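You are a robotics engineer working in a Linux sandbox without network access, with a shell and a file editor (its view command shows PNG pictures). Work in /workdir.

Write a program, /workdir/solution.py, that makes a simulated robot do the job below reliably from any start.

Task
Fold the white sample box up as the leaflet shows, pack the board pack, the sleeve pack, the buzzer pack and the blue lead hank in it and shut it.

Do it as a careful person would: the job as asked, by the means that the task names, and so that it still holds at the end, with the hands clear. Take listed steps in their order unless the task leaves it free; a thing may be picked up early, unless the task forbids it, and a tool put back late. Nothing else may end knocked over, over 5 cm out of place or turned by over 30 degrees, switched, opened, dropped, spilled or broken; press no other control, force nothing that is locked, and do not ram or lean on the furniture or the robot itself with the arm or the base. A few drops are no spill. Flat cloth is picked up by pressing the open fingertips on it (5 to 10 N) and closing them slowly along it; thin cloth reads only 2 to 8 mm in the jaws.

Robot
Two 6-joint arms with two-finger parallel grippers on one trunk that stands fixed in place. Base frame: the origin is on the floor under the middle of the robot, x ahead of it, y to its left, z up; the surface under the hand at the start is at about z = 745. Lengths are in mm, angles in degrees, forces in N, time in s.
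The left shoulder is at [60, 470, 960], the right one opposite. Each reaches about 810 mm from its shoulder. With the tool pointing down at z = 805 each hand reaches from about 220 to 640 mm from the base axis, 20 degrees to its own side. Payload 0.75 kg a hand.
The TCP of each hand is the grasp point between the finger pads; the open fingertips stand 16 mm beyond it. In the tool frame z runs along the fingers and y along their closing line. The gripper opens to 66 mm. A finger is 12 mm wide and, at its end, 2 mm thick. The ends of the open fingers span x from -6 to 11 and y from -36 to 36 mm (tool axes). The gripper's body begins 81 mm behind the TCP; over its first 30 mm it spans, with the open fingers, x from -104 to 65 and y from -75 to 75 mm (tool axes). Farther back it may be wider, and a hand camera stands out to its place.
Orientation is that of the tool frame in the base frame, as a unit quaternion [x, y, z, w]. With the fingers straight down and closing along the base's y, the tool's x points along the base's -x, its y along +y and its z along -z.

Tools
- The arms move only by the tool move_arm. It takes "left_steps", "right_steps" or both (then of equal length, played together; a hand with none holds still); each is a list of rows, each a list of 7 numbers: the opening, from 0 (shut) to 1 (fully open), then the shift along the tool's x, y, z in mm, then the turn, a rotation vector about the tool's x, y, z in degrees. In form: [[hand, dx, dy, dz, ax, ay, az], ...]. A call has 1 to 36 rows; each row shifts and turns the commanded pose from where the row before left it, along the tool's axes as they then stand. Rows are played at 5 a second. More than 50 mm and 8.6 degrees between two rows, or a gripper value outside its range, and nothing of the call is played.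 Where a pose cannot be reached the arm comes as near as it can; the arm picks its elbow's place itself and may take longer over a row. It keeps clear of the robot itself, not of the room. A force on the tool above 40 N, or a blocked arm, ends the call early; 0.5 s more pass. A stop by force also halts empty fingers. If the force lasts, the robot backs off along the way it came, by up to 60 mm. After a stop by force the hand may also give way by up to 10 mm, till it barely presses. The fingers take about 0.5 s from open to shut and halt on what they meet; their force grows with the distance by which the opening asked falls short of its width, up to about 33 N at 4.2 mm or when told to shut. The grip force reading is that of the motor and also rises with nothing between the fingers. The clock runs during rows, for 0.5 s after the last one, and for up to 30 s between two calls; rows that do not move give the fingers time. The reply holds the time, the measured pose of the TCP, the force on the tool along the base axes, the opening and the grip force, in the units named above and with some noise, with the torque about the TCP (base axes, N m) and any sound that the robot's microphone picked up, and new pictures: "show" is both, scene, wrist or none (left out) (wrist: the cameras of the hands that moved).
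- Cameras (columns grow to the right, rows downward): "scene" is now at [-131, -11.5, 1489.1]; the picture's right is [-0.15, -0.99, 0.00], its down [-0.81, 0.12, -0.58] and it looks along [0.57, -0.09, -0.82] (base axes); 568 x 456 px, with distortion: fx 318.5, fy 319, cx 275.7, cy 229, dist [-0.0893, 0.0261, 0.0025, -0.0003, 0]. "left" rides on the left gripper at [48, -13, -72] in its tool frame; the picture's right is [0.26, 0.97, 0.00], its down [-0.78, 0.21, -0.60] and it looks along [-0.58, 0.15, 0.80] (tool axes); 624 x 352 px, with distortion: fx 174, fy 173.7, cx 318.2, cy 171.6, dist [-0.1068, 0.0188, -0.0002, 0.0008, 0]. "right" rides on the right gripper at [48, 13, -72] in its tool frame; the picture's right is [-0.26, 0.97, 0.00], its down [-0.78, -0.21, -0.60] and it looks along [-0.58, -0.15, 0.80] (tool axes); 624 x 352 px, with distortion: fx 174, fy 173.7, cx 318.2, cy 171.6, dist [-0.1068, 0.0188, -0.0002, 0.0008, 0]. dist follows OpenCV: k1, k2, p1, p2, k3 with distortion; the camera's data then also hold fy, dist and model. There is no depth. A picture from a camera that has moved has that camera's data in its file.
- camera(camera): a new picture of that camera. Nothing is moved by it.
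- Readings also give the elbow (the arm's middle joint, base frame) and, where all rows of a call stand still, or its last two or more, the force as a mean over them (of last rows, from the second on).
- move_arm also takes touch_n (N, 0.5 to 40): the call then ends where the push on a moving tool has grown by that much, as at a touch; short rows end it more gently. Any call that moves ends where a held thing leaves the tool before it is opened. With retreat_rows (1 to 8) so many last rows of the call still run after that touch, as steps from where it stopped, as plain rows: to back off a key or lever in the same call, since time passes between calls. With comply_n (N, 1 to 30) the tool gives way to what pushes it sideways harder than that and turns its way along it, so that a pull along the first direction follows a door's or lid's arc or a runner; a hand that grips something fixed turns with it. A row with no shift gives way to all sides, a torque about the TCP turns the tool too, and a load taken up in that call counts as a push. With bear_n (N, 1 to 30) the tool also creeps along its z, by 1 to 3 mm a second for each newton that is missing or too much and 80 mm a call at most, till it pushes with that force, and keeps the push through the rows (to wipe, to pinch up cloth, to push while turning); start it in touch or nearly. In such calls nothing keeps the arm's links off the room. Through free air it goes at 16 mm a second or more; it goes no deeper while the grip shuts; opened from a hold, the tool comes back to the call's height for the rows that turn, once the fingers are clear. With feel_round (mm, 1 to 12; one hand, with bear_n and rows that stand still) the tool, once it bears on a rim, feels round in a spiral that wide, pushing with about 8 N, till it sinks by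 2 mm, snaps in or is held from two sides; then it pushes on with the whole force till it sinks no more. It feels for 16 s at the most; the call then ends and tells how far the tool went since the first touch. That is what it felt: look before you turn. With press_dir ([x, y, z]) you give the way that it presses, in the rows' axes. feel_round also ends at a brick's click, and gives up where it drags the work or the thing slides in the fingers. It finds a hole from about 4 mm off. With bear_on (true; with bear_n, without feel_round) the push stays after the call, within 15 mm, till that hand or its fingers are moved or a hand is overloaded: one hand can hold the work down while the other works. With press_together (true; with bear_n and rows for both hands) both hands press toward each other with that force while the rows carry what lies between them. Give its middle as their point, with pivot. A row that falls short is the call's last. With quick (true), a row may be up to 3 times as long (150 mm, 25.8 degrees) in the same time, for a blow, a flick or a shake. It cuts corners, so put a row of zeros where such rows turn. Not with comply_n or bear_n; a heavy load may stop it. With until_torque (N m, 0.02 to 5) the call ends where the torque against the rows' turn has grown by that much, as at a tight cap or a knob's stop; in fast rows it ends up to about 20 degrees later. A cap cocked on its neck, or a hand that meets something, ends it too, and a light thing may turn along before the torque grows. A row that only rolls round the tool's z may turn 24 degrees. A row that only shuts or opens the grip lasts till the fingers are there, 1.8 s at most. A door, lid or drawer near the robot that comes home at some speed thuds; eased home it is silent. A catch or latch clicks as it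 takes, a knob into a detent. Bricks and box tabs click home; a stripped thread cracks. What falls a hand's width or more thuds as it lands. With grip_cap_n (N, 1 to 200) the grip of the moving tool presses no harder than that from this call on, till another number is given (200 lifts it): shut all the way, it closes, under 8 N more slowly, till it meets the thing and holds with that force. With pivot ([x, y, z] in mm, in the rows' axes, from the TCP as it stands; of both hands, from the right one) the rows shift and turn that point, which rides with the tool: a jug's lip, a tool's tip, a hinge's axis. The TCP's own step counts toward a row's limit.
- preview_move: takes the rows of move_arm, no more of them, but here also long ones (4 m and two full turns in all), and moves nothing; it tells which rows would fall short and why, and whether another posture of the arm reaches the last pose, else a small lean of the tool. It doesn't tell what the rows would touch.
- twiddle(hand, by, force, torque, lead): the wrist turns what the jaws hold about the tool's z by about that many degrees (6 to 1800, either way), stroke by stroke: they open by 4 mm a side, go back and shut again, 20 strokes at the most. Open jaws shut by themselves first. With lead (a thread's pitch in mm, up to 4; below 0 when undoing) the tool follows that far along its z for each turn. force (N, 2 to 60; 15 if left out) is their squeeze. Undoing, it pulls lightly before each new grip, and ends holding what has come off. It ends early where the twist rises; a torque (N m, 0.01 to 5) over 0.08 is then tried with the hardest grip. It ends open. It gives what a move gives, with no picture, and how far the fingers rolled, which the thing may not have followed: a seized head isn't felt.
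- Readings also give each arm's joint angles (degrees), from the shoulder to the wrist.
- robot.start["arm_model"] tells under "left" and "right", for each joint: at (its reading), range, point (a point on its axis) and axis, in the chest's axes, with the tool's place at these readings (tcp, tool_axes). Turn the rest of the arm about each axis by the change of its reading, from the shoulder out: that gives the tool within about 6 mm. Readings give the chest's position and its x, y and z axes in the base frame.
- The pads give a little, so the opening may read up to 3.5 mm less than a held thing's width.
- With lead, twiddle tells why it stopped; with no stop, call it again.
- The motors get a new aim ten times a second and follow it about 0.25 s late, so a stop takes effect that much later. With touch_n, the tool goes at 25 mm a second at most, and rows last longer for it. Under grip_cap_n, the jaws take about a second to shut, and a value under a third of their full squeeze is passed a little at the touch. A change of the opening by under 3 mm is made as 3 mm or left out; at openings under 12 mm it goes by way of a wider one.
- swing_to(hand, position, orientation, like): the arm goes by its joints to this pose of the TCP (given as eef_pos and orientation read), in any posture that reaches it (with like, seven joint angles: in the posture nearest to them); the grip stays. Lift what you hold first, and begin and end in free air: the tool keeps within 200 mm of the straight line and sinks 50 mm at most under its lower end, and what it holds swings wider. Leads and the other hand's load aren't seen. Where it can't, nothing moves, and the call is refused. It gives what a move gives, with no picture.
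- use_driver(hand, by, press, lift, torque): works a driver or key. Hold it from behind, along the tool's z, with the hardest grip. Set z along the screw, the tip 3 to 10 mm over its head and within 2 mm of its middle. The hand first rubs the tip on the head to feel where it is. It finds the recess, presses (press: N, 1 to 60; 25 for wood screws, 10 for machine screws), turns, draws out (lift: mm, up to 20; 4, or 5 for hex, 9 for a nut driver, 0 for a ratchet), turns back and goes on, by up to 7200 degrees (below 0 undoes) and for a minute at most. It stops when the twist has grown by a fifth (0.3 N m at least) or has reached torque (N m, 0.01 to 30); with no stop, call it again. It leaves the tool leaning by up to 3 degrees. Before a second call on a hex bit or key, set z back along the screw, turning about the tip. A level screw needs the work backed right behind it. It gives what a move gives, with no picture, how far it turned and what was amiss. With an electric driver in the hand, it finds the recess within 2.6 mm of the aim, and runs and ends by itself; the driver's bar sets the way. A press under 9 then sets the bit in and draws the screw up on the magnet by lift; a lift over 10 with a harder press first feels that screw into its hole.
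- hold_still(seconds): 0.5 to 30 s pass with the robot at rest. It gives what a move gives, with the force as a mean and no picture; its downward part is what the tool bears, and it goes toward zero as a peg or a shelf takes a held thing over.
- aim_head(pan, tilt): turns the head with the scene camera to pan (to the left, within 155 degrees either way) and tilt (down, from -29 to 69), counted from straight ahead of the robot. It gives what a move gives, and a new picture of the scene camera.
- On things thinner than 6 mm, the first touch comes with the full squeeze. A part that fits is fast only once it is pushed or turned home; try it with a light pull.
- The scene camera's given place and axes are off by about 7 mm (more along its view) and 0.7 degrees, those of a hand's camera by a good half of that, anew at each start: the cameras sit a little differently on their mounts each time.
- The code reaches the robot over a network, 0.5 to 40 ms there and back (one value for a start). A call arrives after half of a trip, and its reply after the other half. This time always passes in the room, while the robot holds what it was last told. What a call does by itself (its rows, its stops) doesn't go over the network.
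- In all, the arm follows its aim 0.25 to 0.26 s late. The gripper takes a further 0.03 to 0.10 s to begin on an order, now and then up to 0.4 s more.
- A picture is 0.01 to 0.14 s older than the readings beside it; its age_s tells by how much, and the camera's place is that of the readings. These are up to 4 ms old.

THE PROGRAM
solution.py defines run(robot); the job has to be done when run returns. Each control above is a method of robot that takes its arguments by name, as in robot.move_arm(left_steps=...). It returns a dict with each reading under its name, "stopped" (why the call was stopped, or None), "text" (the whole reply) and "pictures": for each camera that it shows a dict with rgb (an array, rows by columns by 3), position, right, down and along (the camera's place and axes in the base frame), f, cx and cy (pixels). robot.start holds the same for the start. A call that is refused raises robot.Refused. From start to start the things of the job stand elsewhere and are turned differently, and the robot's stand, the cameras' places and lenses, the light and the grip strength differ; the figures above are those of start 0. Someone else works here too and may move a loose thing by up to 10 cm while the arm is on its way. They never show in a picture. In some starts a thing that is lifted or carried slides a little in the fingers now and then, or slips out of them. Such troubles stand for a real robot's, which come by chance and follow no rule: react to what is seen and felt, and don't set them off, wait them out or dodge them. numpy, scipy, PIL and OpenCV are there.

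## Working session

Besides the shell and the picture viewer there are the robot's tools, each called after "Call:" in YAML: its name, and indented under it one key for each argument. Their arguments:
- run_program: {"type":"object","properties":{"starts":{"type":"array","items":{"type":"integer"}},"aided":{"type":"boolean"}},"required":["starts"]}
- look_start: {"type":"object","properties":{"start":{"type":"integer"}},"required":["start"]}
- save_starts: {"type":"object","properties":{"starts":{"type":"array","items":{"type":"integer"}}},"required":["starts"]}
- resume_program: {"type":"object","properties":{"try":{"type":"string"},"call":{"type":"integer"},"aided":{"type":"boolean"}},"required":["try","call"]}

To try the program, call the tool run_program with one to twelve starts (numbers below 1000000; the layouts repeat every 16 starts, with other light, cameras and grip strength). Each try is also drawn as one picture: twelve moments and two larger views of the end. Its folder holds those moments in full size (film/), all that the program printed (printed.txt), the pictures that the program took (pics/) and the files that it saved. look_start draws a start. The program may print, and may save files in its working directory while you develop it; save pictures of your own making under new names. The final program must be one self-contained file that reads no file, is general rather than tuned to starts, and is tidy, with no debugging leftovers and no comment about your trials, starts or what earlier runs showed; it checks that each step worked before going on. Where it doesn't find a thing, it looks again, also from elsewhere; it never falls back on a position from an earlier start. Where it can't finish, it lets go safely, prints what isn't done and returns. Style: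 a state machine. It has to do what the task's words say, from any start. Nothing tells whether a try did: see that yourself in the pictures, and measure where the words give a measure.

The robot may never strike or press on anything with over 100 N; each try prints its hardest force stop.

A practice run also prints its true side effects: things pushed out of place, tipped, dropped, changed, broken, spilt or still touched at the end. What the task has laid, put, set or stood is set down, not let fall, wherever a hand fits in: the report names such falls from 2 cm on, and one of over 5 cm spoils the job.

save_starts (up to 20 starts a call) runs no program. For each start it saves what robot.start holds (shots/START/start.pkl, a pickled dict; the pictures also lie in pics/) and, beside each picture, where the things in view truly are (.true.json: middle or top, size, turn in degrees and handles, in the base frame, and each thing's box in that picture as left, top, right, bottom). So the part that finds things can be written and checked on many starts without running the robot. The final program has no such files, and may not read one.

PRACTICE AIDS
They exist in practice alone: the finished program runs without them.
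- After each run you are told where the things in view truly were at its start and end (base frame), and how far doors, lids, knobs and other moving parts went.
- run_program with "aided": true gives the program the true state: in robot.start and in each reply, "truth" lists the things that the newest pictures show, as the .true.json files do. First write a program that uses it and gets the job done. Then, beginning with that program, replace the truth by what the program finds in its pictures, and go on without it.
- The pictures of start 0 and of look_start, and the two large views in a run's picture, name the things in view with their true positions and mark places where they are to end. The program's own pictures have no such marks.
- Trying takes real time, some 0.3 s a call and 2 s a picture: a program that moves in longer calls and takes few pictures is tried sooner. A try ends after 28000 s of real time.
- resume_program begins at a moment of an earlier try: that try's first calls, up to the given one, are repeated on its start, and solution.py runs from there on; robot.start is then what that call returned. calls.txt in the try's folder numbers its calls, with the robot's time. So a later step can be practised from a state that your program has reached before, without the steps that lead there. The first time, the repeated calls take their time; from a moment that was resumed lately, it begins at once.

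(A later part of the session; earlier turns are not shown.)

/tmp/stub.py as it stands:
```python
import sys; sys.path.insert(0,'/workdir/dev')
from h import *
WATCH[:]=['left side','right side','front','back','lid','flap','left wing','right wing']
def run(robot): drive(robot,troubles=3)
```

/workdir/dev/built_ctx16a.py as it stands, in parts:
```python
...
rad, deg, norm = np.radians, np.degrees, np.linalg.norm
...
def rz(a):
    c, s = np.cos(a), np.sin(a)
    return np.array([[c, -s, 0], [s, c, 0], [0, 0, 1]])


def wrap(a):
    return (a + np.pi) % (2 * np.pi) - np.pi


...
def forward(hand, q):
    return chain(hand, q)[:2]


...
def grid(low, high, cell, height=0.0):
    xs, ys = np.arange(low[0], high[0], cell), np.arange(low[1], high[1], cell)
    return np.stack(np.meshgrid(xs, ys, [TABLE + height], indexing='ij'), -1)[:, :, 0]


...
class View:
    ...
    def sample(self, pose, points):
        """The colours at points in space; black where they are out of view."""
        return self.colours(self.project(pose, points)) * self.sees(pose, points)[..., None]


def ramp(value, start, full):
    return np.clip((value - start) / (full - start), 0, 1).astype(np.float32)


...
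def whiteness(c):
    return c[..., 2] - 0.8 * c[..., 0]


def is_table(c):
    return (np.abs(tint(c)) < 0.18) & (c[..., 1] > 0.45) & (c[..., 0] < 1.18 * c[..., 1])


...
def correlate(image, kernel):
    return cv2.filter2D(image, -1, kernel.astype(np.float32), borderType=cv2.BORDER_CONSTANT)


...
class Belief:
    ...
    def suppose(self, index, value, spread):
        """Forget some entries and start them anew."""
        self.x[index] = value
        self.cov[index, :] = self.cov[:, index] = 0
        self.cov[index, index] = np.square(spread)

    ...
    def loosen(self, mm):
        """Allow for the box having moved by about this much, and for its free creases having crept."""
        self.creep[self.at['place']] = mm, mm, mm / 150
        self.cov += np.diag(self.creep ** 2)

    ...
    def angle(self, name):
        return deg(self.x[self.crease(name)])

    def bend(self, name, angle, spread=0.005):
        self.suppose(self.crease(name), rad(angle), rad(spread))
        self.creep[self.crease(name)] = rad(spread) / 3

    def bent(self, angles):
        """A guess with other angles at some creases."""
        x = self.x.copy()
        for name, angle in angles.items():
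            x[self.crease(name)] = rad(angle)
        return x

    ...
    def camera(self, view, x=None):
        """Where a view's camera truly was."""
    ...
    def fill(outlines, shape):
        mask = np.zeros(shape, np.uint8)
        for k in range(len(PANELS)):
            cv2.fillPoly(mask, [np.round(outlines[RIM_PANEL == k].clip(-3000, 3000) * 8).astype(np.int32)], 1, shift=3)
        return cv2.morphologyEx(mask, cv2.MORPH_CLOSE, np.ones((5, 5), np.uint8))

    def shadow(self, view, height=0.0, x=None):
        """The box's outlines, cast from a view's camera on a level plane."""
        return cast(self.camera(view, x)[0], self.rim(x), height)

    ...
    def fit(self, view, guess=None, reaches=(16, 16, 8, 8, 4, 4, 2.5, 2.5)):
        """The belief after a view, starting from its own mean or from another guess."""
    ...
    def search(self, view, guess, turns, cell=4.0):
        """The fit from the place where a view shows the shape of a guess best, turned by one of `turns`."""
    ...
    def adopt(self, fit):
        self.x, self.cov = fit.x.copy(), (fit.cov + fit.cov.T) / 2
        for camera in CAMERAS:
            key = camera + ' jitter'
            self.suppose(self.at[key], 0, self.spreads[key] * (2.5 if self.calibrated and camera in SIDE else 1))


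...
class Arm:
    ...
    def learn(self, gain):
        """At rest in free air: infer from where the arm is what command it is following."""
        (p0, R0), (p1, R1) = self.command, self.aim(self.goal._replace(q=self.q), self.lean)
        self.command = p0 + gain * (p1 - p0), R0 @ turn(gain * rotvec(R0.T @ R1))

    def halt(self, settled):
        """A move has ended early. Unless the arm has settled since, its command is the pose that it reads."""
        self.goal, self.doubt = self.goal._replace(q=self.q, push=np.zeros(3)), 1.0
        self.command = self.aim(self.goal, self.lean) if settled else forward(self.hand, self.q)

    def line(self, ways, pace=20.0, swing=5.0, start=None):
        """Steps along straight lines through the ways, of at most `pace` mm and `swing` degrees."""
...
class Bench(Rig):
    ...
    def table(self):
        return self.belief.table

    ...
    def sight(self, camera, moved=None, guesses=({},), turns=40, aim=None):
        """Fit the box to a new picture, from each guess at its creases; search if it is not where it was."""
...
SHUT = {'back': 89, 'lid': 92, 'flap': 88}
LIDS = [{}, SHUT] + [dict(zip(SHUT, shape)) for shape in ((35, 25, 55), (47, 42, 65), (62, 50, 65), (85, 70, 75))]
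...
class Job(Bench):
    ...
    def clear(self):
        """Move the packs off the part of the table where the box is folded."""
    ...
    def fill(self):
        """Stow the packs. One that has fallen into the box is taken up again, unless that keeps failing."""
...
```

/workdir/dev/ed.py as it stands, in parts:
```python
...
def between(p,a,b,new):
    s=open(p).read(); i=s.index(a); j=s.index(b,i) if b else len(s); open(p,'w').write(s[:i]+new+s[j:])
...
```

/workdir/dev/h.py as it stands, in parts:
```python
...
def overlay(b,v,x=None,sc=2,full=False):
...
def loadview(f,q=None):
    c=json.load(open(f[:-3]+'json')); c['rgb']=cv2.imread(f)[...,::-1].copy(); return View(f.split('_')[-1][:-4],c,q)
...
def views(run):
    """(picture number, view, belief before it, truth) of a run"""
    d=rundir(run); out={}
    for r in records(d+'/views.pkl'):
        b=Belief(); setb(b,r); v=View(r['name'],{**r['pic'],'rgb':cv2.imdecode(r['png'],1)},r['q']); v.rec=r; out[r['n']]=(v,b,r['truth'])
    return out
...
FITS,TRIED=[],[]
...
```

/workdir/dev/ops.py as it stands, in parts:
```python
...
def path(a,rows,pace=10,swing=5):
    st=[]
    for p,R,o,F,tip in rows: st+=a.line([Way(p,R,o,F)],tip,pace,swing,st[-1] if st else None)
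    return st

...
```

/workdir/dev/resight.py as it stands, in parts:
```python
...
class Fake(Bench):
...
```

```bash
cd /workdir && sed -n 401,730p src/e_job.py; cat src/z_run.py
```

```text
            if self.see_front({'front': 35}, 'scene', 'right') < 20:
                raise Trouble('the front wall does not come up')
        return 'roll'

    def astride(self, upper, lower, forward=0.0, down=0.0):
        """The right hand's way with its two fingertips at these (y, z) in the box's middle plane."""
        upper, lower = V(0, *upper), V(0, *lower)
        gap = upper - lower
        return self.box.way((upper + lower) / 2, leaning(deg(np.arctan2(gap[2], gap[1]))), min(JAW, norm(gap)),
                            (0, forward, -down))

    def steer(self, *ways, pace):
        """Move the right hand astride the card. The robot may take that for a hold, and stop where it ends."""
        arm = self.right
        steps = arm.line(ways, pace)
        try:
            self.play({arm: steps})
        except Trouble as trouble:
            if '(right hand): the held thing left' not in str(trouble):
                raise
            self.play({arm: steps[np.argmin([norm(step.q - arm.q) for step in steps]):]})

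    def roll(self):
        """One finger keeps the front wall up while the other turns the inner wall over and down."""
        arm, astride, front = self.right, self.astride, self.belief.angle('front')
        if not 20 <= front < 80:
            return 'front' if front < 20 else 'lock'
        self.hold_side()
        self.carry(self.left, self.work_x, 25)
        self.approach(arm, self.box.way((0, -205, 95), leaning(40), 0), 95)
        box, top, inner, self.heard = self.box, self.belief.angle('top'), self.belief.angle('inner'), ''

        def way(angle, radius, lean, opening):
            a = rad(angle)
            normal = V(0, np.cos(a), -np.sin(a))
            point = V(0, -76 + radius * np.sin(a), 52 + radius * np.cos(a)) - 4.5 * normal
            return box.way(point, leaning(lean), opening, 4 * normal, V(0, opening / 2, 16))

        if top + inner < 30:
            # The fingertips keep to the inner wall's face, since they would catch in a crease.
            sweep = [(130, front - 11)] + [(80, angle) for angle in np.linspace(front - 11, 86, 6)]
            self.move(arm, *[box.way((0, -79 - r * np.cos(rad(a)), r * np.sin(rad(a)))) for r, a in sweep], pace=10)
            self.move(arm, way(15, 31, 40, 0), way(35, 36, 30, 0), way(60, 36, 20, 20), way(75, 36, 12, 40),
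                      way(90, 36, 8, 50), pace=8)
        else:
            self.steer(astride((-180, 90), (-201, 45)), astride((-119, 73), (-140, 28)),
                       astride((-89, 73), (-110, 28), 1), astride((-61, 83), (-82, 38), 4), pace=10)
            self.steer(astride((-48, 74), (-82, 38), 4, 1), astride((-40, 56), (-82, 38), 4, 3), pace=8)
        # A stiff inner crease is bent over the ears' edges, by letting the front wall lean out a little.
        out = 2.5 if inner < 30 else 0
        self.steer(astride((-41, 47), (-88, 44), 1 - out, 4), astride((-43, 37), (-90, 37), -out, 4.5),
                   astride((-46, 26), (-89, 29), -1 - out, 4.5), pace=6)
        # The inner wall's edge drags on the floor, and jams unless it is pushed low down.
        self.steer(astride((-52, 17), (-86, 22), -1, 2), astride((-60, 12), (-83, 16)),
                   box.way((0, -75.8, 15), leaning(0), 0, 0), pace=6)
        self.slide_home(0)
        return 'lock'

    def slide_home(self, x):
        """Pinch both walls together, then slide down them with a light grip, which draws the tabs into their slots."""
        arm, box = self.right, self.box
        self.move(arm, *dwell(5, opening=0), grip_cap_n=200)
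        for squeeze, height in ((10, 20), (14, 14), (18, 8)):
            if 6 < arm.opening < 12 and self.heard.count('click') < 2:
                self.move(arm, *dwell(3), grip_cap_n=squeeze)
                self.move(arm, box.way((x, -75.8, height), push=-squeeze * EZ), *dwell(8), pace=3)
        self.move(arm, Way(push=0), *dwell(4, opening=25), box.way((x, -75.8, 95)), grip_cap_n=200)
        if self.see_front(LOCKED, 'right', 'scene') < 80:
            raise Trouble('the inner wall does not stay down')

    def lock(self):
        """Unless both tabs have clicked, slide the inner wall home over each."""
        for x in (-40, 40):
            if self.heard.count('click') < 2:
                self.hold_side()
                self.approach(self.right, self.box.way((x, -75.8, 80), leaning(0), 36), guesses=FRONTS)
                if self.belief.angle('front') < 80:
                    return 'roll'
                self.move(self.right, self.box.way((x, -75.8, 26)), pace=12)
                self.slide_home(x)
        if self.heard.count('click') < 2 and self.tries['lock'] < 3:
            raise Trouble('the tabs have not clicked home')
        for name, angle in LOCKED.items():
            self.belief.bend(name, angle)
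        return 'back'

    # ------------------------------------------------------------ the back wall, the wings and the flap

    def at_flap(self, off=0.0, pitch=0.0, opening=None, push=0.0, **angles):
        return self.panel('flap', pitch, angles).way((0, 296 + off, 0), tool(-EY, x=-EX), opening, -push * EY)

    def back(self):
        """The left hand takes the lid by its flap and raises it with the back wall."""
        left, right, back, lid = self.left, self.right, self.belief.angle('back') - 2, self.belief.angle('lid') - 1
        if back > 30:
            return 'wings'
        self.hold_front()
        self.carry(right, 389, 25)
        pitch = np.clip(27 - back - lid, 0, 30)
        self.travel(left, self.at_flap(55, pitch, JAW, back=back, lid=lid), max(140, self.headroom))
        with self.tipped(pitch):
            self.move(left, self.at_flap(0, pitch, back=back, lid=lid))
            self.holding[left] = 'flap'
            self.grip(left, 0.8, 5, 'the flap', 6)
            stages = [(pitch * max(0, 1 - 2 * k), back + (88 - back) * k, lid + (8 - lid) * min(1, 3 * k))
                      for k in np.linspace(0, 1, 22)]
            raising = [self.at_flap(0, pitch, back=back, lid=lid) for pitch, back, lid in stages]
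            levelling = [self.at_front(pitch) for pitch, _, _ in stages]
            self.play({left: left.line(raising, 30, 7), right: right.line(levelling, 30, 7)})
            self.wait(15)
            self.move(left, self.at_flap(back=88, lid=16), pace=8)
            self.move(left, *[self.at_flap(push=10 * np.sin(np.pi * k), back=88 - 50 * k, lid=16 + 44 * k)
                              for k in np.linspace(0, 1, 12)])
            self.wait(4)
            self.move(left, *[self.at_flap(back=38, lid=60 - 35 * k) for k in np.linspace(0, 1, 8)], pace=30)
        self.belief.bend('back', 37)
        self.belief.bend('lid', 25)
        self.locate('scene', 'left', guesses=BACKS[:3])
        if self.belief.angle('back') < 30:
            raise Trouble('the back wall does not stay up')
        return 'wings'

    def fold_wing(self, s):
        """Grip a wing from the lid's end and twist it so far that it rests a little past square."""
        arm, wing = self.left, HALF[s] + ' wing'
        fingers = V(-s * np.sin(rad(30)), -np.cos(rad(30)), 0)

        def way(angle, off=0.0, opening=None):
            frame = self.panel(wing, pitch, {wing: angle})
            return frame.way(V(s * 118, 245, 0) - off * fingers, tool(fingers, x=-s * EX), opening)

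        self.carry(self.right, *((365, 30, 18) if s > 0 else (389, 30, -5)))
        self.locate('scene', 'right', guesses=angles_of(wing, 45, 88))
        start, pitch = self.belief.angle(wing), np.clip(74 - self.lid_slope, 0, 30)
        self.travel(arm, way(start, 50, JAW), 240)
        with self.tipped(pitch):
            self.move(arm, way(start))
            self.holding[arm] = wing
            self.grip(arm, 0.8, 5, 'the ' + wing, 6)
            self.move(arm, *[way(angle) for angle in np.linspace(start, 164, 23)], swing=8)
            self.wait(15)
            self.move(arm, *[way(angle) for angle in np.linspace(164, 94, 10)], swing=8)
        self.belief.bend(wing, 92)
        self.locate('scene', 'left', guesses=angles_of(wing, 30, 0))
        if self.belief.angle(wing) < 84:
            raise Trouble(f'the {wing} does not stay in')
        self.belief.bend(wing, 92, 1.5)
        self.done.add(wing)

    def bend_flap(self, far, rest, lowered):
        """Bend the flap so far that it springs back to `rest`, while the back wall is lowered by an angle."""
        arm, back, start = self.left, self.belief.angle('back'), self.belief.angle('flap')
        self.travel(arm, self.at_flap(52, opening=JAW), 250)
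        self.move(arm, self.at_flap(2))
        self.holding[arm] = 'flap'
        self.grip(arm, 0.8, 5, 'the flap', 6)
        for relaxed, stages in ((start, np.linspace(0, 1, 16)), (rest + 2, np.linspace(1, 0, 9))):
            self.move(arm, *[self.at_flap(2, back=back - lowered * k, flap=relaxed + (far - relaxed) * k)
                             for k in stages], swing=8)
        self.release(arm)
        self.belief.bend('flap', rest)
        self.locate('scene', 'left', guesses=angles_of('flap', start))
        if abs(self.belief.angle('flap') - rest) > 18:
            raise Trouble('the flap does not stay where it was bent')

    def see_flap(self):
        """Take the box to where the left hand reaches the flap, and tell how far that is bent."""
        self.hold_front()
        self.carry(self.right, 389, 30, -5)
        self.locate('scene', 'right', guesses=angles_of('flap', 0, 25, 53, 72))
        return self.belief.angle('flap')

    def wings(self):
        """Fold the wings in. A flap that is in already would be in the fingers' way, and is bent out again."""
        if self.tries['flap'] and self.see_flap() > 20:
            self.bend_flap(-50, 0, 0)
        self.hold_front()
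        for s in (1, -1):
            if HALF[s] + ' wing' not in self.done:
                self.fold_wing(s)
        return 'flap'

    def flap(self):
        if self.see_flap() < 40:
            self.bend_flap(110, 53, self.belief.angle('back') - 16)
        return 'seat'

    def seat(self):
        """Press the inner wall fully home by its upper edge, with the two fingertips staggered across it."""
        arm = self.right
        self.bring(arm, self.work_x, -10)
        self.park(self.left, height=self.headroom)
        self.approach(arm, self.box.way((0, -25, 80), DOWN, 44))
        above = self.box.way((0, -70, 66), rz(rad(60)) @ DOWN, 14)
        self.move(arm, above, Way(), swing=8, free=True)
        for force in V(22, 25) - 2 * self.tries['seat']:
            self.move(arm, self.box.way((0, -70, 54)), *[Way(push=-k * force * EZ) for k in (0.4, 0.7, 1, 1)], pace=4)
            self.wait(4)
            sunk = arm.lag()[2]
            self.move(arm, Way(push=-force / 2 * EZ), Way(push=0), above)
            if sunk > 6:
                raise Trouble('the fingertips slid off the front wall')
        self.move(arm, self.box.way((0, -70, 90)))
        self.belief.bend('top', 89)
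        self.belief.bend('inner', 90)
        return 'fill'

    # ------------------------------------------------------------ packing and shutting

    def berth(self, pack):
        """The place on the box's floor that is nearest to a pack's own and clear of the packs already there."""
        places = grid((-39, -27), (40, 32), 1)[..., :2].reshape(-1, 2)
        room = np.full(len(places), 8.0)
        for other, spot in self.packed.items():
            size = span(other, spot.yaw) + span(pack, 0)
            room = np.minimum(room, (np.abs(places - spot.point[:2]) - size / 2 - (0, 4)).max(1))
        return self.box.point(*places[np.argmax(room - 0.2 * norm(places - BERTHS[pack], axis=1))], CARD)

    def in_box_frame(self, spot):
        return Spot(self.box.local(spot.point), spot.yaw - self.belief['place'][2])

    def stow(self, pack):
        """Set a pack down in its berth, and look that it lies there clear of where the wings come down."""
        self.pick(pack)
        self.done.add(pack)
        for _ in range(3):
            berth, yaw = self.berth(pack), self.belief['place'][2]
            self.hover(berth, yaw, 63)
            self.locate('scene', 'right')
            if norm(self.berth(pack) - berth) < 12:
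                break
        else:
            raise Trouble('the box keeps moving')
        self.set_down(berth, yaw, 71)
        spot = self.find_inside(pack)
        if not spot:
            raise Trouble(f'the {pack.name} is not seen in the box')
        spot = self.in_box_frame(spot)
        if abs(spot.point[0]) + span(pack, spot.yaw)[0] / 2 > 77:
            raise Trouble(f'the {pack.name} lies too near a side')
        self.packed[pack] = spot

    def fallen_in(self, pack):
        """Where a pack that was lost on its way lies in the box, or None."""
        for x in (50, -20):
            point = self.box.point(x, -5, 100)
            self.travel(self.right, Way(point, self.right.eased(point, DOWN), JAW), 100)
            spot = self.find_inside(pack)
            if spot:
                return spot
        return None

    def fill(self):
        """Stow the packs. One that has fallen into the box is taken up again, unless that keeps failing."""
        self.bring(self.right, self.work_x, -10)
        self.park(self.left, height=self.headroom)
        for pack in self.loose:
            spot = pack in self.done and self.fallen_in(pack)
            if spot and self.tries['fill'] > 3:
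                self.packed[pack] = self.in_box_frame(spot)
                continue
            if spot:
                self.spots[pack] = spot
            self.stow(pack)
        return 'shut'

    def behind_lid(self, back, lid, on_lid=0.0, on_wall=0.0, off=0.0):
        """The left hand's way with one fingertip behind the back wall and the other behind the lid."""
        box, angles = self.box, {'back': back, 'lid': lid}
        wall, top = self.panel('back', angles=angles), self.panel('lid', angles=angles)
        low = box.local(wall.point(0, 111, -CARD / 2))
        high = min((box.local(top.point(0, y, -CARD / 2)) for y in np.arange(170, 200, 0.5)),
                   key=lambda point: abs(norm(point - low) - JAW))
        axes = leaning(max(28, deg(np.arctan2(low[1] - high[1], high[2] - low[2]))) - 90)
        return box.way(high + axes[:, 1] * JAW / 2 - off * axes[:, 2], axes, JAW,
                       on_lid * top.axes[:, 2] @ box.axes - on_wall * EY)

    def shut(self):
        """The left hand brings the lid over, the right hand tucks the flap in and presses the lid down."""
        left, right, astride, behind = self.left, self.right, self.astride, self.behind_lid
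        if WINGS - self.done:
            return 'wings'
        self.bring(right, self.work_x, -10)
        self.approach(right, self.box.way((0, -110, 75), leaning(45), 0), 75)
        self.move(right, self.box.way((0, -90, 38)), self.box.way((0, -82, 38)), pace=10)
        self.locate('scene', 'right', moved=3)
        box, back, lid = self.box, self.belief.angle('back'), self.belief.angle('lid')
        start = behind(back, lid, off=70)
        self.travel(left, start._replace(point=start.point + 60 * box.axes[:, 1]), 240)
        self.move(left, start, behind(back, lid, off=5), free=True)
        closing = [behind(back + (90 - back) * k, lid + (35 - lid) * k, 2 * k) for k in np.linspace(0, 1, 12)]
        closing += [behind(90, 35 + 31 * k, 3, 1.5 * (1 - k)) for k in np.linspace(0, 1, 10)]
        self.move(left, *closing[:-3], Way())
        if left.lag()[2] < -2:
            self.done -= WINGS
            raise Trouble('a wing has caught on a side')
        self.move(left, *closing[-3:])
        for name, angle in (('back', 90), ('lid', 66)):
            self.belief.bend(name, angle)
        self.move(right, box.way((0, -130, 42)), box.way((0, -135, 140), leaning(20)), astride((-38, 145), (-104, 145)),
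                  astride((-38, 106), (-103, 95), 0, 1), pace=15)
        self.move(left, box.way((0, 85, 80), leaning(-45), JAW, 0), box.way((0, 100, 75), opening=0), Way(),
                  box.way((0, 90, 46)), box.way((0, 77, 46)), pace=8)
        self.steer(astride((-35, 106), (-92, 95), 0, .5), astride((-33, 106), (-82, 92), 0, .5),
                   astride((-30, 106), (-74, 88), .5, .5), astride((-28, 106), (-66, 84), 1, .5),
                   astride((-28, 106), (-62, 81), 1.5, .5), pace=4)
        self.steer(astride((-31, 96), (-63, 71), 1.5, 1), astride((-34, 84), (-66, 59), 1.5, 1), pace=4)
        self.steer(astride((-36, 76), (-76, 60), 0, 1.5), astride((-40, 70), (-86, 64), 0, 2),
                   astride((-42, 54), (-88, 60), 0, 3), pace=4)
        self.wait(25)
        self.move(left, box.way((0, 140, 70)), pace=10)
        self.move(right, Way(push=0), box.way((0, -100, 120)), pace=10)
        for name, angle in SHUT.items():
            self.belief.bend(name, angle)
        return 'inspect'

    def inspect(self):
        """With the hands clear, the box must have the outline of a shut one, and show lit card all over its top."""
        self.park(self.left, self.right)
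        self.wait(10)
        view, lid = self.overview(guesses=LIDS), self.panel('lid')
        if self.lid_slope < 174:
            return 'shut'
        points = np.array([lid.point(x, y, 0) for x in range(-70, 71, 10) for y in range(140, 271, 10)])
        c = view.sample(self.belief.camera(view), points)
        if (is_card(c) & (c[:, 1] > 1.15)).mean() < 0.75:
            raise Trouble('the lid does not cover the box')
        return 'finished'

    # ------------------------------------------------------------ going from state to state

    def let_go(self):
        """Set down what is carried, open the hands, draw them back along the fingers and park them."""
        if self.load and abs(self.right.opening - self.load[0].width) < 10:
            with contextlib.suppress(Trouble):
                self.put_aside(66)
        self.load = None
        self.holding.clear()
        for arm in (self.right, self.left):
            with contextlib.suppress(Trouble):
                self.move(arm, *dwell(4, opening=min(JAW, arm.opening + 20), push=0), grip_cap_n=200)
        for arm in sorted((self.right, self.left), key=lambda arm: -arm.where()[2]):
            with contextlib.suppress(Trouble):
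                self.move(arm, arm.withdrawn(50), pace=12, free=True)
            with contextlib.suppress(Trouble):
                self.park(arm, height=self.headroom)

    def step(self, state):
        """Carry out a state and give the next one. After trouble, let go and see how the box is now."""
        self.tries[state] += 1
        try:
            return getattr(self, state)()
        except Trouble as trouble:
            self.note(state, trouble)
        self.let_go()
        with contextlib.suppress(Trouble):
            self.overview(moved=12, guesses=DOUBTS.get(state, [{}]))
        return state

    @staticmethod
    def note(state, trouble):
        print(f'{state}: {trouble}')


def run(robot):
    job, state = Job(robot), 'survey'
    while state != 'finished' and job.tries[state] < MOST_TRIES:
        state = job.step(state)
    if state != 'finished':
        job.let_go()
        print('Not done:', ', '.join(dict.fromkeys(list(STATES.values())[list(STATES).index(state):])))
```

```bash
cd /workdir && cat /tmp/o.py; echo ------; cat dev/h.py; echo ------; cat dev/stub.py; echo -----; cat dev/ed.py; echo ----; cat dev/resight.py; echo ----; cat /tmp/s.py
```

```text
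import sys; sys.path.insert(0,'/workdir/dev')
from resight import *
np.set_printoptions(precision=2)
def white(j,v):
    lid=j.panel('lid'); P=np.array([lid.point(x,y,0) for x in range(-70,71,10) for y in range(140,271,10)]); c=v.sample(j.belief.camera(v),P)
    return np.array([((c[:,1]>k)&(tint(c)>.2)).mean() for k in (.9,1.1,1.25)])
v0,b,T=views('113')[350]; v=loadview('/workdir/runs/111_start870013/pics/404_scene.png'); v.rec=v0.rec
for n,a in (('back',89),('lid',92),('flap',88)): b.bend(n,a)
for y in (-12,-60,-100):
    c=copy.deepcopy(b); c.x[:2]=410,y; j=Fake(v,c); w=white(j,v); ok=j.sight('scene',guesses=LIDS); print(y,w,ok is not None,c.x[:2],c.angle('back'),c.angle('lid'),FITS[-1:],TRIED); TRIED.clear()
W=[]
for d in [d for r in ('078','089','091','095','109','112') for d in sorted(glob.glob(f'/workdir/runs/{r}*'))]:
    for r in records(d+'/views.pkl'):
        if r['site'].startswith('inspect') and r['args']:
            b=Belief(); setb(b,r); v=View(r['name'],{**r['pic'],'rgb':cv2.imdecode(r['png'],1)},r['q']); v.rec=r; j=Fake(v,b); j.sight('scene',guesses=LIDS); W.append((*white(j,v),b.angle('back')+b.angle('lid')))
W=np.array(W); print(len(W),W.min(0),np.median(W,0),W.max(0))
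------
# dev harness: executes src/*, adds logging, checkpoints and dry runs
import sys,pickle,glob,json,os,time,traceback,types
sys.path.insert(0,'/workdir/dev'); sys.path.insert(0,'/workdir')
for _f in sorted(glob.glob('/workdir/src/*.py')):
    if not _f.endswith('z_run.py'): _src=globals().get('_src','')+open(_f).read()
_src+=open('/workdir/src/z_run.py').read()
open('/tmp/all.py','w').write(_src); exec(compile(_src,'/tmp/all.py','exec'))
from mont import mont
_View=View
class View(_View):
    def __init__(s,n,p,q=None,t=None): super().__init__(n,p,q,np.ones(TINTS.shape) if t is None else t)
np.set_printoptions(precision=1,suppress=True,linewidth=220)
TN={'left side':'ls','right side':'rs','left front ear':'lfe','right front ear':'rfe','left back ear':'lbe','right back ear':'rbe','front':'fw','top':'top','inner':'in','back':'bw','lid':'lid','left wing':'lw','right wing':'rw','flap':'flap'}
def cname(k): return {'front wall':'front','wall top':'top','inner wall':'inner','back wall':'back'}.get(k,k.replace('lid wing','wing').replace('lid flap','flap'))
LOG=[None]
def log(*a):
    if LOG[0] is None: print(*a)
    else: print(*a,file=LOG[0],flush=True)
class Spy:
    """wraps robot: counts calls, keeps the truth"""
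    def __init__(s,robot): s._r=robot; s.start=robot.start; s.n=0; s.truth={}; s.Refused=robot.Refused; s.t=0; s.fresh=set(); s.took(robot.start)
    def took(s,r):
        s.last=r; s.t=r.get('time',s.t); s.fresh=set()
        for t in r.get('truth',[]) or []:
            k=cname(t['name'].replace('white sample box','').strip() or 'box'); s.truth[k]=t; s.fresh.add(k)
        if r.get('heard'): log('   HEARD',s.n,r['heard'])
        return r
    def __getattr__(s,k):
        f=getattr(s._r,k)
        def g(**a):
            r=f(**a); s.n+=1; return s.took(r)
        return g
def truebox(spy):
    G={'right side':(86.5,0),'left side':(-86.5,0),'back':(0,79),'front':(0,-79),'box':(0,0)}; T=spy.truth
    ks=[k for k in G if k in spy.fresh]
    if len(ks)<3: return None
    A=np.array([G[k] for k in ks],float); B=np.array([T[k].get('pivot',T[k]['centre'])[:2] for k in ks])
    a=(A-A.mean(0))@[1,1j]; b=(B-B.mean(0))@[1,1j]; y=np.angle((b*a.conj()).sum())
    return np.r_[B.mean(0)-rz(y)[:2,:2]@A.mean(0),y]
def overlay(b,v,x=None,sc=2,full=False):
    x=b.x if x is None else x
    im=cv2.resize(v.rgb[...,::-1],None,fx=sc,fy=sc,interpolation=cv2.INTER_CUBIC)
    c=b.contour(v,x)
    P=lambda p:tuple(int(round(a*sc+(sc-1)/2)) for a in p)
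    if full:
        for p in v.project(b.camera(v,x),b.rim(x)): cv2.circle(im,P(p),0,(255,0,0),-1)
    if len(c.pick):
        off,found=b.find_edges(v,c,2.5)
        for p,o,f,sh in zip(c.uv,off,found,c.shade): cv2.circle(im,P(p),1,((200,200,0) if sh else (0,200,0)) if f and abs(o)<1.2 else (255,0,255) if sh else (0,0,255),-1)
    return im
def loadview(f,q=None):
    c=json.load(open(f[:-3]+'json')); c['rgb']=cv2.imread(f)[...,::-1].copy(); return View(f.split('_')[-1][:-4],c,q)
def records(path):
    with open(path,'rb') as fh:
        try:
            while 1: yield pickle.load(fh)
        except EOFError: pass
def setb(b,r):
    if 'belief' in r:
        d=copy.deepcopy(r['belief']); vars(b).update(d)
        if 'backdrop' in d: b.table=Table(d['backdrop'][0]-4,r.get('vars',{}).get('right_edge',-400),d['backdrop'][1]+4,-100); del b.backdrop
        else: b.table=Table(*d['table'])
        return
    old=['box','creases','scene mount','scene glare',None,'left joints','left mount','left glare','right joints','right mount','right glare']; n=0; I=[];O=[]
    for k in old:
        m=6 if k is None else len(b.at[k])
        if k: I+=list(b.at[k]); O+=range(n,n+m)
        n+=m
    b.x[I]=r['x'][O]; b.cov[np.ix_(I,I)]=r['cov'][np.ix_(O,O)]; b.backdrop=r['backdrop']; b.calibrated=b.cov[b.at['left mount'][0],b.at['left mount'][0]]<1e-6; b.adopt(Fit(b.x,b.cov,0,0))
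    for k in CREASES:
        i=b.crease(k)
        if b.cov[i,i]>1e-7: b.creep[i]=rad(4 if 'ear' in k else 1)
        elif 'ear' in k and b.angle(k): b.creep[i]=rad(1.5)
def rundir(r): return r if os.path.isdir(r) else sorted(glob.glob(f'/workdir/runs/{r}*'))[-1]
def views(run):
    """(picture number, view, belief before it, truth) of a run"""
    d=rundir(run); out={}
    for r in records(d+'/views.pkl'):
        b=Belief(); setb(b,r); v=View(r['name'],{**r['pic'],'rgb':cv2.imdecode(r['png'],1)},r['q']); v.rec=r; out[r['n']]=(v,b,r['truth'])
    return out
BYNAME={p.name:p for p in PACKS}
def site():
    fr=[f for f in traceback.extract_stack() if f.filename.endswith('all.py') and f.name not in('move','play','travel','look','sight','locate','grip','wait','approach','see_front','overview','call','<listcomp>','<genexpr>','run')]
    return f'{fr[-1].name}:{fr[-1].lineno}' if fr else 'exp'
_best=best_spot; LASTSPOT=[]
def best_spot(scores,least,points,base,taken):
    LASTSPOT[:]=_best(scores,-1,points,base,taken),np.max(scores); return _best(scores,least,points,base,taken)
def _logged(fn):
    def g(belief,view,pack,*a,**k):
        r=fn(belief,view,pack,*a,**k); t=SPY[0].truth.get(pack.name) if SPY else None; sp,score=LASTSPOT
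        if SPY: log(f'    {pack.name[:6]} {fn.__name__[5:]} {score:.2f} {"at" if r else "NONE"}',sp.point[:2],round(deg(sp.yaw)),*(('err',(sp.point-t['centre'])[:2],round((deg(sp.yaw)-t['yaw']+90)%180-90),'tilt',t['tilt'],'z',t['centre'][2]) if t and pack.name in SPY[0].fresh else ()))
        return r
    return g
find_on_table,find_in_box=_logged(find_on_table),_logged(find_in_box)
SPY=[]; WATCH=[]; ARGS=[]
class Dev(Job):
    def __init__(s,robot):
        super().__init__(Spy(robot)); SPY[:]=[s.robot]
    def play(s,plans,**k):
        try: super().play(plans,**k)
        finally:
            for a in plans: log(f'[{s.robot.n}] {site()} {a.hand[0]}',s.box.local(a.where(a.goal.tip)),'lag',a.lag()@s.box.axes,'o',a.opening,'F',round(norm(s.robot.last[a.hand+'_contact_force'])),s.watch())
    def watch(s):
        r=s.robot; t=truebox(r); ks=[k for k in WATCH if k in r.truth]
        return ' '.join(f"{TN[k]}{'' if k in r.fresh else '?'}={r.truth[k]['now']:.0f}" for k in ks if abs(r.truth[k]['now'])>.5)
    def look(s,name,aim=None):
        v=super().look(name,aim); r=s.robot; b=s.belief; pic={k:x for k,x in r.last['pictures'][name].items() if k!='rgb'}
        with open('views.pkl','ab') as f: pickle.dump(dict(n=r.n,name=name,pic=pic,png=cv2.imencode('.png',v.rgb)[1],q=v.q,belief={**vars(b),'table':tuple(b.table)},truth={k:r.truth[k] for k in r.fresh},site=site(),args=ARGS[-1] if ARGS else None,held=bool(s.holding),all=r.truth),f)
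        return v
    def report(s,tag):
        r,b=s.robot,s.belief; t=truebox(r); P=V(1,1,180/np.pi)
        log(f'[{r.n}] {site()} {tag}',b['place']*P,*(('err',(b['place']-t)*P) if t is not None else ()),
            ' '.join(f"{TN[k]}={b.angle(k):.0f}/{r.truth[k]['now']:.0f}" for k in CREASES if k in r.truth and (abs(r.truth[k]['now']-b.angle(k))>3.5 or b.cov[b.crease(k),b.crease(k)]>rad(1.5)**2 or k in WATCH and b.angle(k))))
    def sight(s,camera,**k):
        ARGS.append(k); v=super().sight(camera,**k); ARGS.clear(); s.report(f'SEE {camera} {FITS[-1] if v else ("FAIL",TRIED[-4:])}'); return v
    def calibrate_arm(s,arm,target):
        n=len(FITS)
        try: super().calibrate_arm(arm,target)
        finally: b=s.belief; s.report(f'CAL {FITS[n:]} {deg(b[arm.hand+" joints"])} {b[arm.hand+" mount"][:3]} z {b["box"][3]:.1f} glare {b[arm.hand+" glare"]}')
    def peek(s,*cams):
        for c in cams or ('scene',): s.look(c); s.report('peek')
    def save(s,state):
        r=s.robot.hold_still(seconds=.5)
        d={k:v for k,v in vars(s).items() if k not in('note','robot','belief','arms','left','right','packed','spots','holding','load','done')}
        st=dict(state=state,key=(r['time'],*r['left_eef_pos'],*r['right_eef_pos']),belief={**vars(s.belief),'table':tuple(s.belief.table)},n=s.robot.n,truth=s.robot.truth,vars=d,
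                packed={p.name:tuple(v) for p,v in s.packed.items()},done=[getattr(k,'name',k) for k in s.done],spots={p.name:tuple(v) for p,v in s.spots.items()},holding={a.hand:v for a,v in s.holding.items()},
                arms={h:dict(goal=tuple(a.goal),lean=a.lean,command=a.command,doubt=a.doubt) for h,a in s.arms.items()})
        with open('ck2.pkl','ab') as f: pickle.dump(st,f)
        log(f'== {state}: call {s.robot.n} t={r["time"]:.0f}')
    def load_(s,st):
        setb(s.belief,st); s.robot.n=st['n']; s.robot.truth={**st['truth'],**s.robot.truth}; vars(s).update(st['vars'])
        s.packed={BYNAME[n]:Spot(*v) if len(v)==2 else Spot(v,0.) for n,v in st.get('packed',{}).items()}; s.done={BYNAME.get(k,k) for k in st.get('done',s.done)}; s.spots={BYNAME[n]:Spot(*v[:2]) for n,v in st['spots'].items()}; s.holding={s.arms[h]:v for h,v in st['holding'].items()}
        for h,a in s.arms.items():
            d=st['arms'][h]; a.goal=Step(*d['goal']); a.lean,a.command,a.doubt=d['lean'],d['command'],d['doubt']
        return st['state']
    def restore(s):
        r=s.robot.start
        if r['time']==0: return 'survey'
        key=V(r['time'],*r['left_eef_pos'],*r['right_eef_pos'])
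        for f in sorted(glob.glob('/workdir/runs/*/ck2.pkl'))[::-1]:
            for st in records(f):
                d=np.abs(V(*st['key'])-key)
                if d[0]<.06 and d[1:].max()<.8: return s.load_(st)
        raise SystemExit('no checkpoint')
FITS,TRIED=[],[]
_adopt,_fit=Belief.adopt,Belief.fit
def _a(s,f): FITS.append((f.good,f.bad)); _adopt(s,f)
def _f(s,*a,**k): f=_fit(s,*a,**k); TRIED.append((f.good,f.bad)); return f
Belief.adopt,Belief.fit=_a,_f
def drive(robot,stop='finished',first=None,troubles=2,cls=None):
    LOG[0]=open('log.txt','w'); j=(cls or Dev)(robot); state=j.restore(); state=first or state; t0=time.time(); n=[0]
    def note(state,e):
        m=f'TROUBLE in {state} call {j.robot.n}: {e} '+str([t.lineno for t in traceback.extract_tb(e.__traceback__) if t.filename.endswith('all.py')][1:]); log(m); print(m); n[0]+=1
        j.peek('scene','left','right')
    j.note=note
    while state not in (stop,'finished') and j.tries[state]<MOST_TRIES and n[0]<=troubles:
        try: state=j.step(state)
        except Exception: log(traceback.format_exc()); print(traceback.format_exc(-2)); break
        j.save(state)
    print('ended at',state,'t',round(j.robot.t),'calls',j.robot.n,'real',round(time.time()-t0))
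    return j

def ticket():
    import fcntl
    with open('/tmp/ticket','a+') as f:
        fcntl.flock(f,fcntl.LOCK_EX); f.seek(0); n=len(f.read()); f.write('x'); return n
def faulty(plan):
    """plan: 'state.function.k.fraction[d]' items; the k-th move of that function in that state is cut short (d: its load is dropped)"""
    F={}
    for w in plan.split():
        st,fn,k,fr=w.split('.'); F[st,fn,int(k)]=int(fr.rstrip('d'))/100,fr.endswith('d')
    class Faulty(Dev):
        seen=Counter(); now=[None]
        def step(s,state): s.now[0]=state; return super().step(state)
        def play(s,plans,**k):
            key=s.now[0],site().split(':')[0]; s.seen[key]+=1; f=F.pop((*key,s.seen[key]),None)
            if not f: return super().play(plans,**k)
            k.pop('free',None); super().play({a:st[:max(1,int(len(st)*f[0]))] for a,st in plans.items()},**k)
            if f[1]:
                a=s.right; super().play({a:a.line(dwell(4,opening=a.opening+14)+dwell(4,opening=0))})
            for a in s.arms.values(): a.halt(settled=True)
            raise Trouble(f'FAULT {key[1]}.{s.seen[key]}')
    print('plan',plan); return Faulty
------
import sys; sys.path.insert(0,'/workdir/dev')
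from h import *
WATCH[:]=['left side','right side','front','top','back','lid','flap','left wing','right wing']
def run(robot): drive(robot,troubles=3)
-----
def sub(p,*pairs):
    s=open(p).read()
    for a,b in pairs:
        assert s.count(a)==1,(s.count(a),a)
        s=s.replace(a,b)
    open(p,'w').write(s)
def between(p,a,b,new):
    s=open(p).read(); i=s.index(a); j=s.index(b,i) if b else len(s); open(p,'w').write(s[:i]+new+s[j:])
A,B,C,D,E,Z=('/workdir/src/'+n for n in ('a_base.py','b_model.py','c_motion.py','d_bench.py','e_job.py','z_run.py'))
----
"""resight.py OUT MODE RUNS...: redo the recorded sights through Bench.sight, as they were (0) or from shifted places (1)"""
import sys; sys.path.insert(0,'/workdir/dev')
from h import *
def truthbox(T):
    class S: truth=T; fresh=set(T)
    return truebox(S)
class Fake(Bench):
    def __init__(s,v,b): s.v,s.belief,s.holding=v,b,v.rec['held']
    def look(s,*a): return s.v
if __name__=='__main__':
    rows=[]; rng=np.random.default_rng(0); mode=int(sys.argv[2])
    for d in [d for r in sys.argv[3:] for d in sorted(glob.glob(f'/workdir/runs/{r}*'))]:
        if not os.path.exists(d+'/views.pkl'): continue
        for n,(v,b,T) in views(d).items():
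            a=v.rec.get('args'); t=truthbox(T)
            if a is None or t is None or mode and (v.name!='scene' or not b.calibrated or rng.random()>.35 and v.rec['site'][:4] not in('insp','step','exp')): continue
            a=dict(a); a.pop('aim',None)
            if mode:
                u=rng.uniform(0,7); b.x[:2]+=rng.uniform(20,100)*V(np.cos(u),np.sin(u)); b.x[2]+=rad(rng.normal()*6)
                if b.angle('back')>10 and mode==2: a['guesses']=LIDS
            t0=time.process_time(); TRIED.clear(); ok=Fake(v,b).sight(v.name,**a) is not None
            A=v.rec['all']; e={k:b.angle(k)-A[k]['now'] for k in T if k in CREASES and abs(b.angle(k)-A[k]['now'])>12}
            rows.append((d[14:],n,v.name,v.rec['site'].split(':')[0],ok,round(norm(b.x[:2]-t[:2]),1),round(deg(b.x[2]-t[2]),1),{k:round(x) for k,x in e.items()},len(TRIED),round(time.process_time()-t0,1),FITS[-1] if ok else None))
    pickle.dump(rows,open(sys.argv[1],'wb'))
----
import pickle,sys,numpy as np
for f in sys.argv[1:]:
    R=pickle.load(open(f,'rb')); print(f,len(R),'unsound',sum(not r[4] for r in R),'time',np.percentile([r[9] for r in R],[50,90,99,100]))
    for r in [r for r in R if (not r[4] and r[2]=='scene') or r[4] and (r[5]>13 or abs(r[6])>4 or r[7] and r[2]=='scene' and set(r[7])&{'back','lid','front'})][:45]: print('  ',*r)
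```

```bash
cd /workdir && python3 - <<'EOF'
import sys; sys.path.insert(0,'dev')
from ed import *
between(C,"    def halt(self, settled):","    def line(self, ways",'''    def halt(self, settled):
        """A move has ended early. Unless the arm has settled since, it has sunk by only a part of its sag."""
        self.goal, self.doubt = self.goal._replace(q=self.q, push=np.zeros(3)), 1.0
        self.command = forward(self.hand, self.q)
        self.learn(1 if settled else 0.35)

''')
EOF
cat > /tmp/o2.py <<'EOF'
import sys; sys.path.insert(0,'/workdir/dev')
from resight import *
np.set_printoptions(precision=2)
v0,b,T=views('113')[350]; v=loadview('/workdir/runs/111_start870013/pics/404_scene.png'); v.rec=v0.rec
for n,a in (('back',89),('lid',92),('flap',88)): b.bend(n,a)
ims=[]
for y in (-12,-60,-100):
    c=copy.deepcopy(b); c.x[:2]=410,y; j=Fake(v,c); ok=j.sight('scene',guesses=LIDS); print(y,ok is not None,c.x[:2],c.angle('back'),c.angle('lid'),FITS[-1:],TRIED); TRIED.clear()
    ims.append(overlay(c,v,sc=3,full=True)[450:1050,650:1350])
cv2.imwrite('/tmp/o.png',np.hstack(ims))
EOF
python3 /tmp/o2.py
```

```text
-12 False [410. -12.] 89.0 92.0 [] [(26, 95), (26, 95), (15, 135), (15, 124), (39, 82), (40, 91), (91, 15), (91, 15), (127, 47), (135, 38), (22, 47), (56, 27)]
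-60 True [410.58 -71.37] 49.63626457991056 45.84964616746977 [(147, 5)] [(58, 45), (58, 45), (34, 117), (147, 5), (135, 7), (52, 35), (96, 14), (96, 14), (126, 49), (132, 36), (27, 40), (54, 21)]
-100 True [410.45 -99.2 ] 45.384580018305435 41.10177798592544 [(141, 2)] [(87, 14), (87, 14), (110, 9), (141, 2), (46, 84), (107, 7)]
```

View /tmp/o.png

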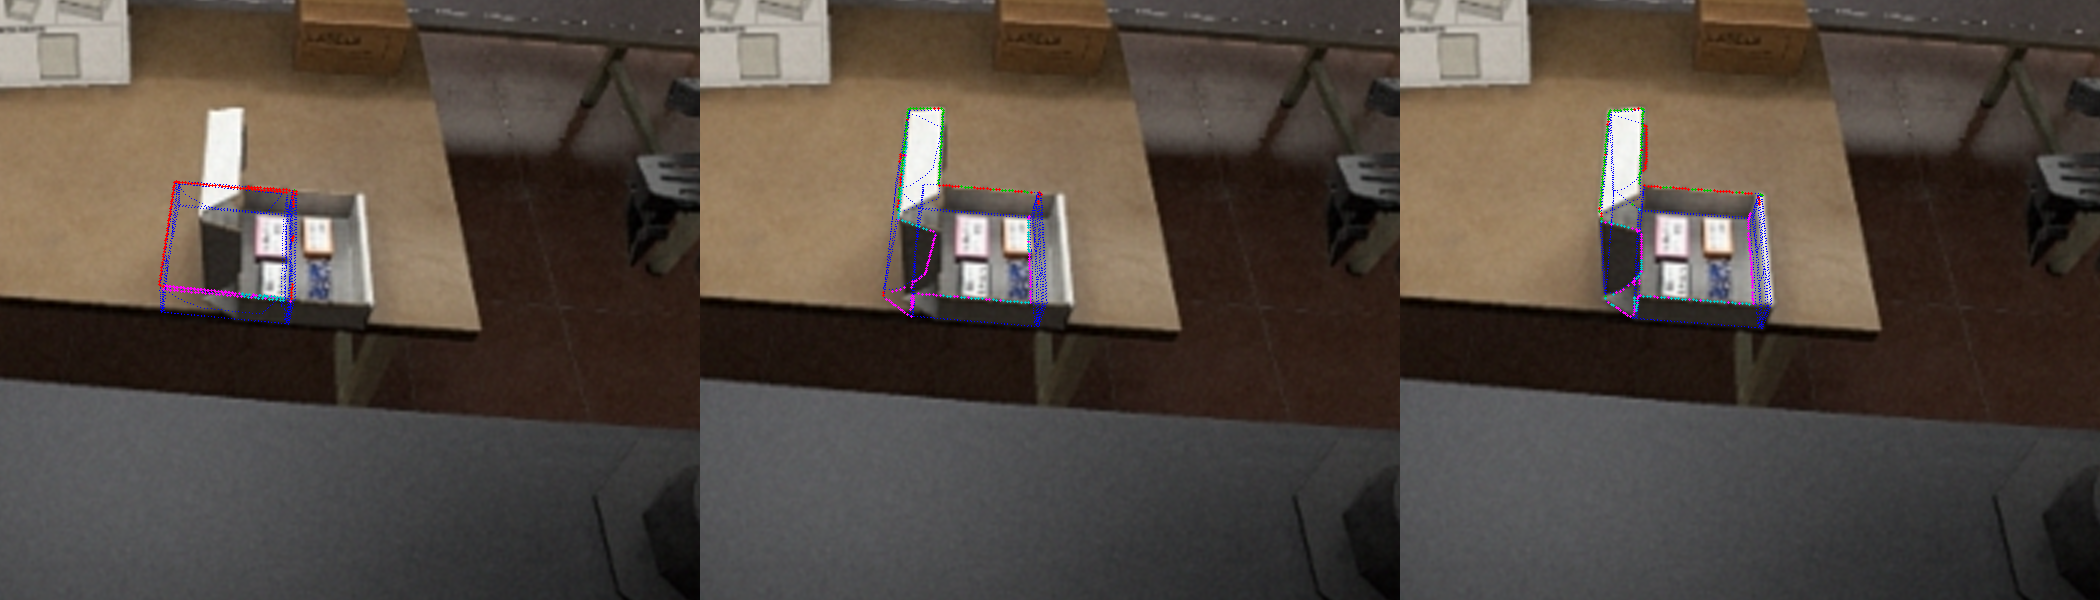

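```bash
cd /workdir && python3 - <<'EOF'
import sys; sys.path.insert(0,'dev')
from ed import *
between(B,"    def search(self, view, guess, turns, cell=4.0):","    def adopt(self, fit):",'''    def search(self, view, guess, turns, cell=4.0):
        """The fit from the place where a view shows the shape of a guess best, turned by one of `turns`.

        The shape of a tall box changes with its place, so it is sought once more as it shows where it was found.
        """
        points, half = grid((150, -400), (720, 720), cell), int(380 / cell)
        c = view.sample(self.camera(view), points)
        white = ramp(whiteness(c), 0.3, 0.6) * (c[..., 1] > 0.8) * (points[..., 0] < self.table.foot) - is_table(c)
        lost, band = copy.deepcopy(self), np.ones((11, 11), np.uint8)
        lost.x = guess.copy()
        for angles in (turns, rad(np.arange(-15, 16, 5))):
            outlines, best = lost.shadow(view) - lost['place'][:2], (-np.inf,)
            for angle in angles:
                inside = self.fill((outlines @ rz(angle)[:2, :2].T / cell + half)[:, ::-1], (2 * half + 1,) * 2)
                score = correlate(white, 2.0 * inside - cv2.dilate(inside, band) - 0.8 * cv2.erode(inside, band))
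                best = max(best, (score.max(), *points.reshape(-1, 3)[score.argmax(), :2], angle))
            lost.suppose(lost.at['place'], (best[1], best[2], wrap(lost['place'][2] + best[3])), (15, 15, 0.1))
        return lost.fit(view)

''')
EOF
cat > /tmp/o2.py <<'EOF'
import sys; sys.path.insert(0,'/workdir/dev')
from resight import *
np.set_printoptions(precision=2)
v0,b,T=views('113')[350]; v=loadview('/workdir/runs/111_start870013/pics/404_scene.png'); v.rec=v0.rec
for n,a in (('back',89),('lid',92),('flap',88)): b.bend(n,a)
for y in (20,-12,-40,-60,-80,-100,-150):
    c=copy.deepcopy(b); c.x[:2]=410,y; j=Fake(v,c); ok=j.sight('scene',guesses=LIDS); print(y,ok is not None,c.x[:3],c.angle('back'),c.angle('lid'),FITS[-1:],TRIED); TRIED.clear()
EOF
python3 /tmp/o2.py
```

```text
20 True [ 409.8  -106.67    0.01] 87.22534278397279 96.45465878574826 [(96, 14)] [(9, 126), (9, 126), (4, 193), (4, 156), (26, 113), (9, 109), (96, 14), (96, 14), (125, 48), (132, 36), (19, 23), (54, 21)]
-12 False [410.   -12.    -0.02] 89.0 92.0 [(96, 14)] [(26, 95), (26, 95), (15, 135), (15, 124), (39, 82), (40, 91), (96, 14), (96, 14), (125, 48), (136, 36), (20, 36), (60, 34)]
-40 False [410.   -40.    -0.02] 89.0 92.0 [(96, 14)] [(61, 53), (61, 53), (32, 115), (132, 7), (130, 7), (48, 82), (96, 14), (96, 14), (125, 48), (136, 36), (14, 36), (53, 21)]
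-60 True [410.58 -71.37  -0.01] 49.63626457991056 45.84964616746977 [(147, 5)] [(58, 45), (58, 45), (34, 117), (147, 5), (135, 7), (52, 35), (96, 14), (96, 14), (125, 48), (133, 36), (9, 39), (51, 22)]
-80 True [410.55 -73.89  -0.01] 50.67566984852418 44.08618613531991 [(139, 6)] [(70, 38), (70, 38), (120, 6), (116, 5), (139, 6), (65, 22), (96, 14), (96, 14), (125, 48), (133, 36), (27, 82), (51, 22)]
-100 True [410.45 -99.2   -0.  ] 45.384580018305435 41.10177798592544 [(141, 2)] [(87, 14), (87, 14), (110, 9), (141, 2), (46, 84), (107, 7)]
-150 False [ 410.   -150.     -0.02] 89.0 92.0 [(141, 2)] [(65, 51), (65, 51), (122, 47), (128, 38), (79, 94), (49, 53), (91, 13), (91, 13), (125, 48), (134, 36), (9, 39), (60, 34)]
```

```bash
cd /workdir && cat > /tmp/o2.py <<'EOF'
import sys; sys.path.insert(0,'/workdir/dev')
from resight import *
np.set_printoptions(precision=2)
v0,b,T=views('113')[350]; v=loadview('/workdir/runs/111_start870013/pics/404_scene.png'); v.rec=v0.rec
for n,a in (('back',89),('lid',92),('flap',88)): b.bend(n,a,7)
b.x[:2]=410,-12
print(b.table)
ims=[]
for g in LIDS[1:]:
    x=b.bent(g); f=b.search(v,x,rad(np.arange(-40,41,5))); c=copy.deepcopy(b); c.x=f.x
    print(g,f.x[:2],deg(f.x[2]),[round(c.angle(k)) for k in SHUT],f[2:],f.merit)
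    ims.append(overlay(c,v,sc=2,full=True)[300:700,450:870])
for y in (-71,-100):
    c=copy.deepcopy(b); c.x[:2]=410,y; c.loosen(6); f=c.fit(v,c.bent(LIDS[3])); print(y,f.x[:2],f[2:],f.merit)
pts=grid((150,-400),(720,720),4.); c=v.sample(b.camera(v),pts)
white = ramp(whiteness(c), 0.3, 0.6) * (c[..., 1] > 0.8) * (pts[..., 0] < b.table.foot) - is_table(c)
w=cv2.resize(((white[::-1,::-1]+1)*127).astype(np.uint8),None,fx=4,fy=4,interpolation=0)
rgb=cv2.resize((c[::-1,::-1,::-1]*120).clip(0,255).astype(np.uint8),None,fx=4,fy=4,interpolation=0)
top=np.hstack(ims); bot=np.hstack([cv2.cvtColor(w,cv2.COLOR_GRAY2BGR),rgb])[:,:][...]
bot=np.hstack([cv2.cvtColor(w,cv2.COLOR_GRAY2BGR)[:,500:],rgb[:,500:]]); bot=np.pad(bot,((0,0),(0,top.shape[1]-bot.shape[1]),(0,0)))
cv2.imwrite('/tmp/o.png',np.vstack([top,bot]))
EOF
python3 /tmp/o2.py
```

```text
Table(near=np.float64(350.0), right=np.float64(-324.0), foot=np.float64(738.8), end=np.float64(180.0))
{'back': 89, 'lid': 92, 'flap': 88} [ 409.47 -103.41] 1.0945874934109876 [89, 94, 88] (86, 15, np.float64(4.23), np.float64(35.55)) 23.72
{'back': 35, 'lid': 25, 'flap': 55} [ 410.76 -125.24] -0.3598447628476035 [44, 33, 56] (126, 48, np.float64(45.9), np.float64(0.45)) 7.650000000000001
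{'back': 47, 'lid': 42, 'flap': 65} [ 410.86 -124.93] -0.1238004911195773 [41, 36, 65] (133, 36, np.float64(44.1), np.float64(0.0)) 34.9
{'back': 62, 'lid': 50, 'flap': 65} [438.39 -82.69] 30.991307119852 [51, 43, 65] (17, 36, np.float64(86.67), np.float64(23.67)) -147.34
{'back': 85, 'lid': 70, 'flap': 75} [371.94 -94.3 ] -20.550414585072396 [84, 68, 75] (60, 34, np.float64(6.75), np.float64(25.83)) -23.58
-71 [410.67 -72.88] (148, 6, np.float64(8.46), np.float64(39.96)) 90.57999999999998
-100 [410.49 -99.19] (145, 2, np.float64(6.12), np.float64(0.0)) 135.88
```

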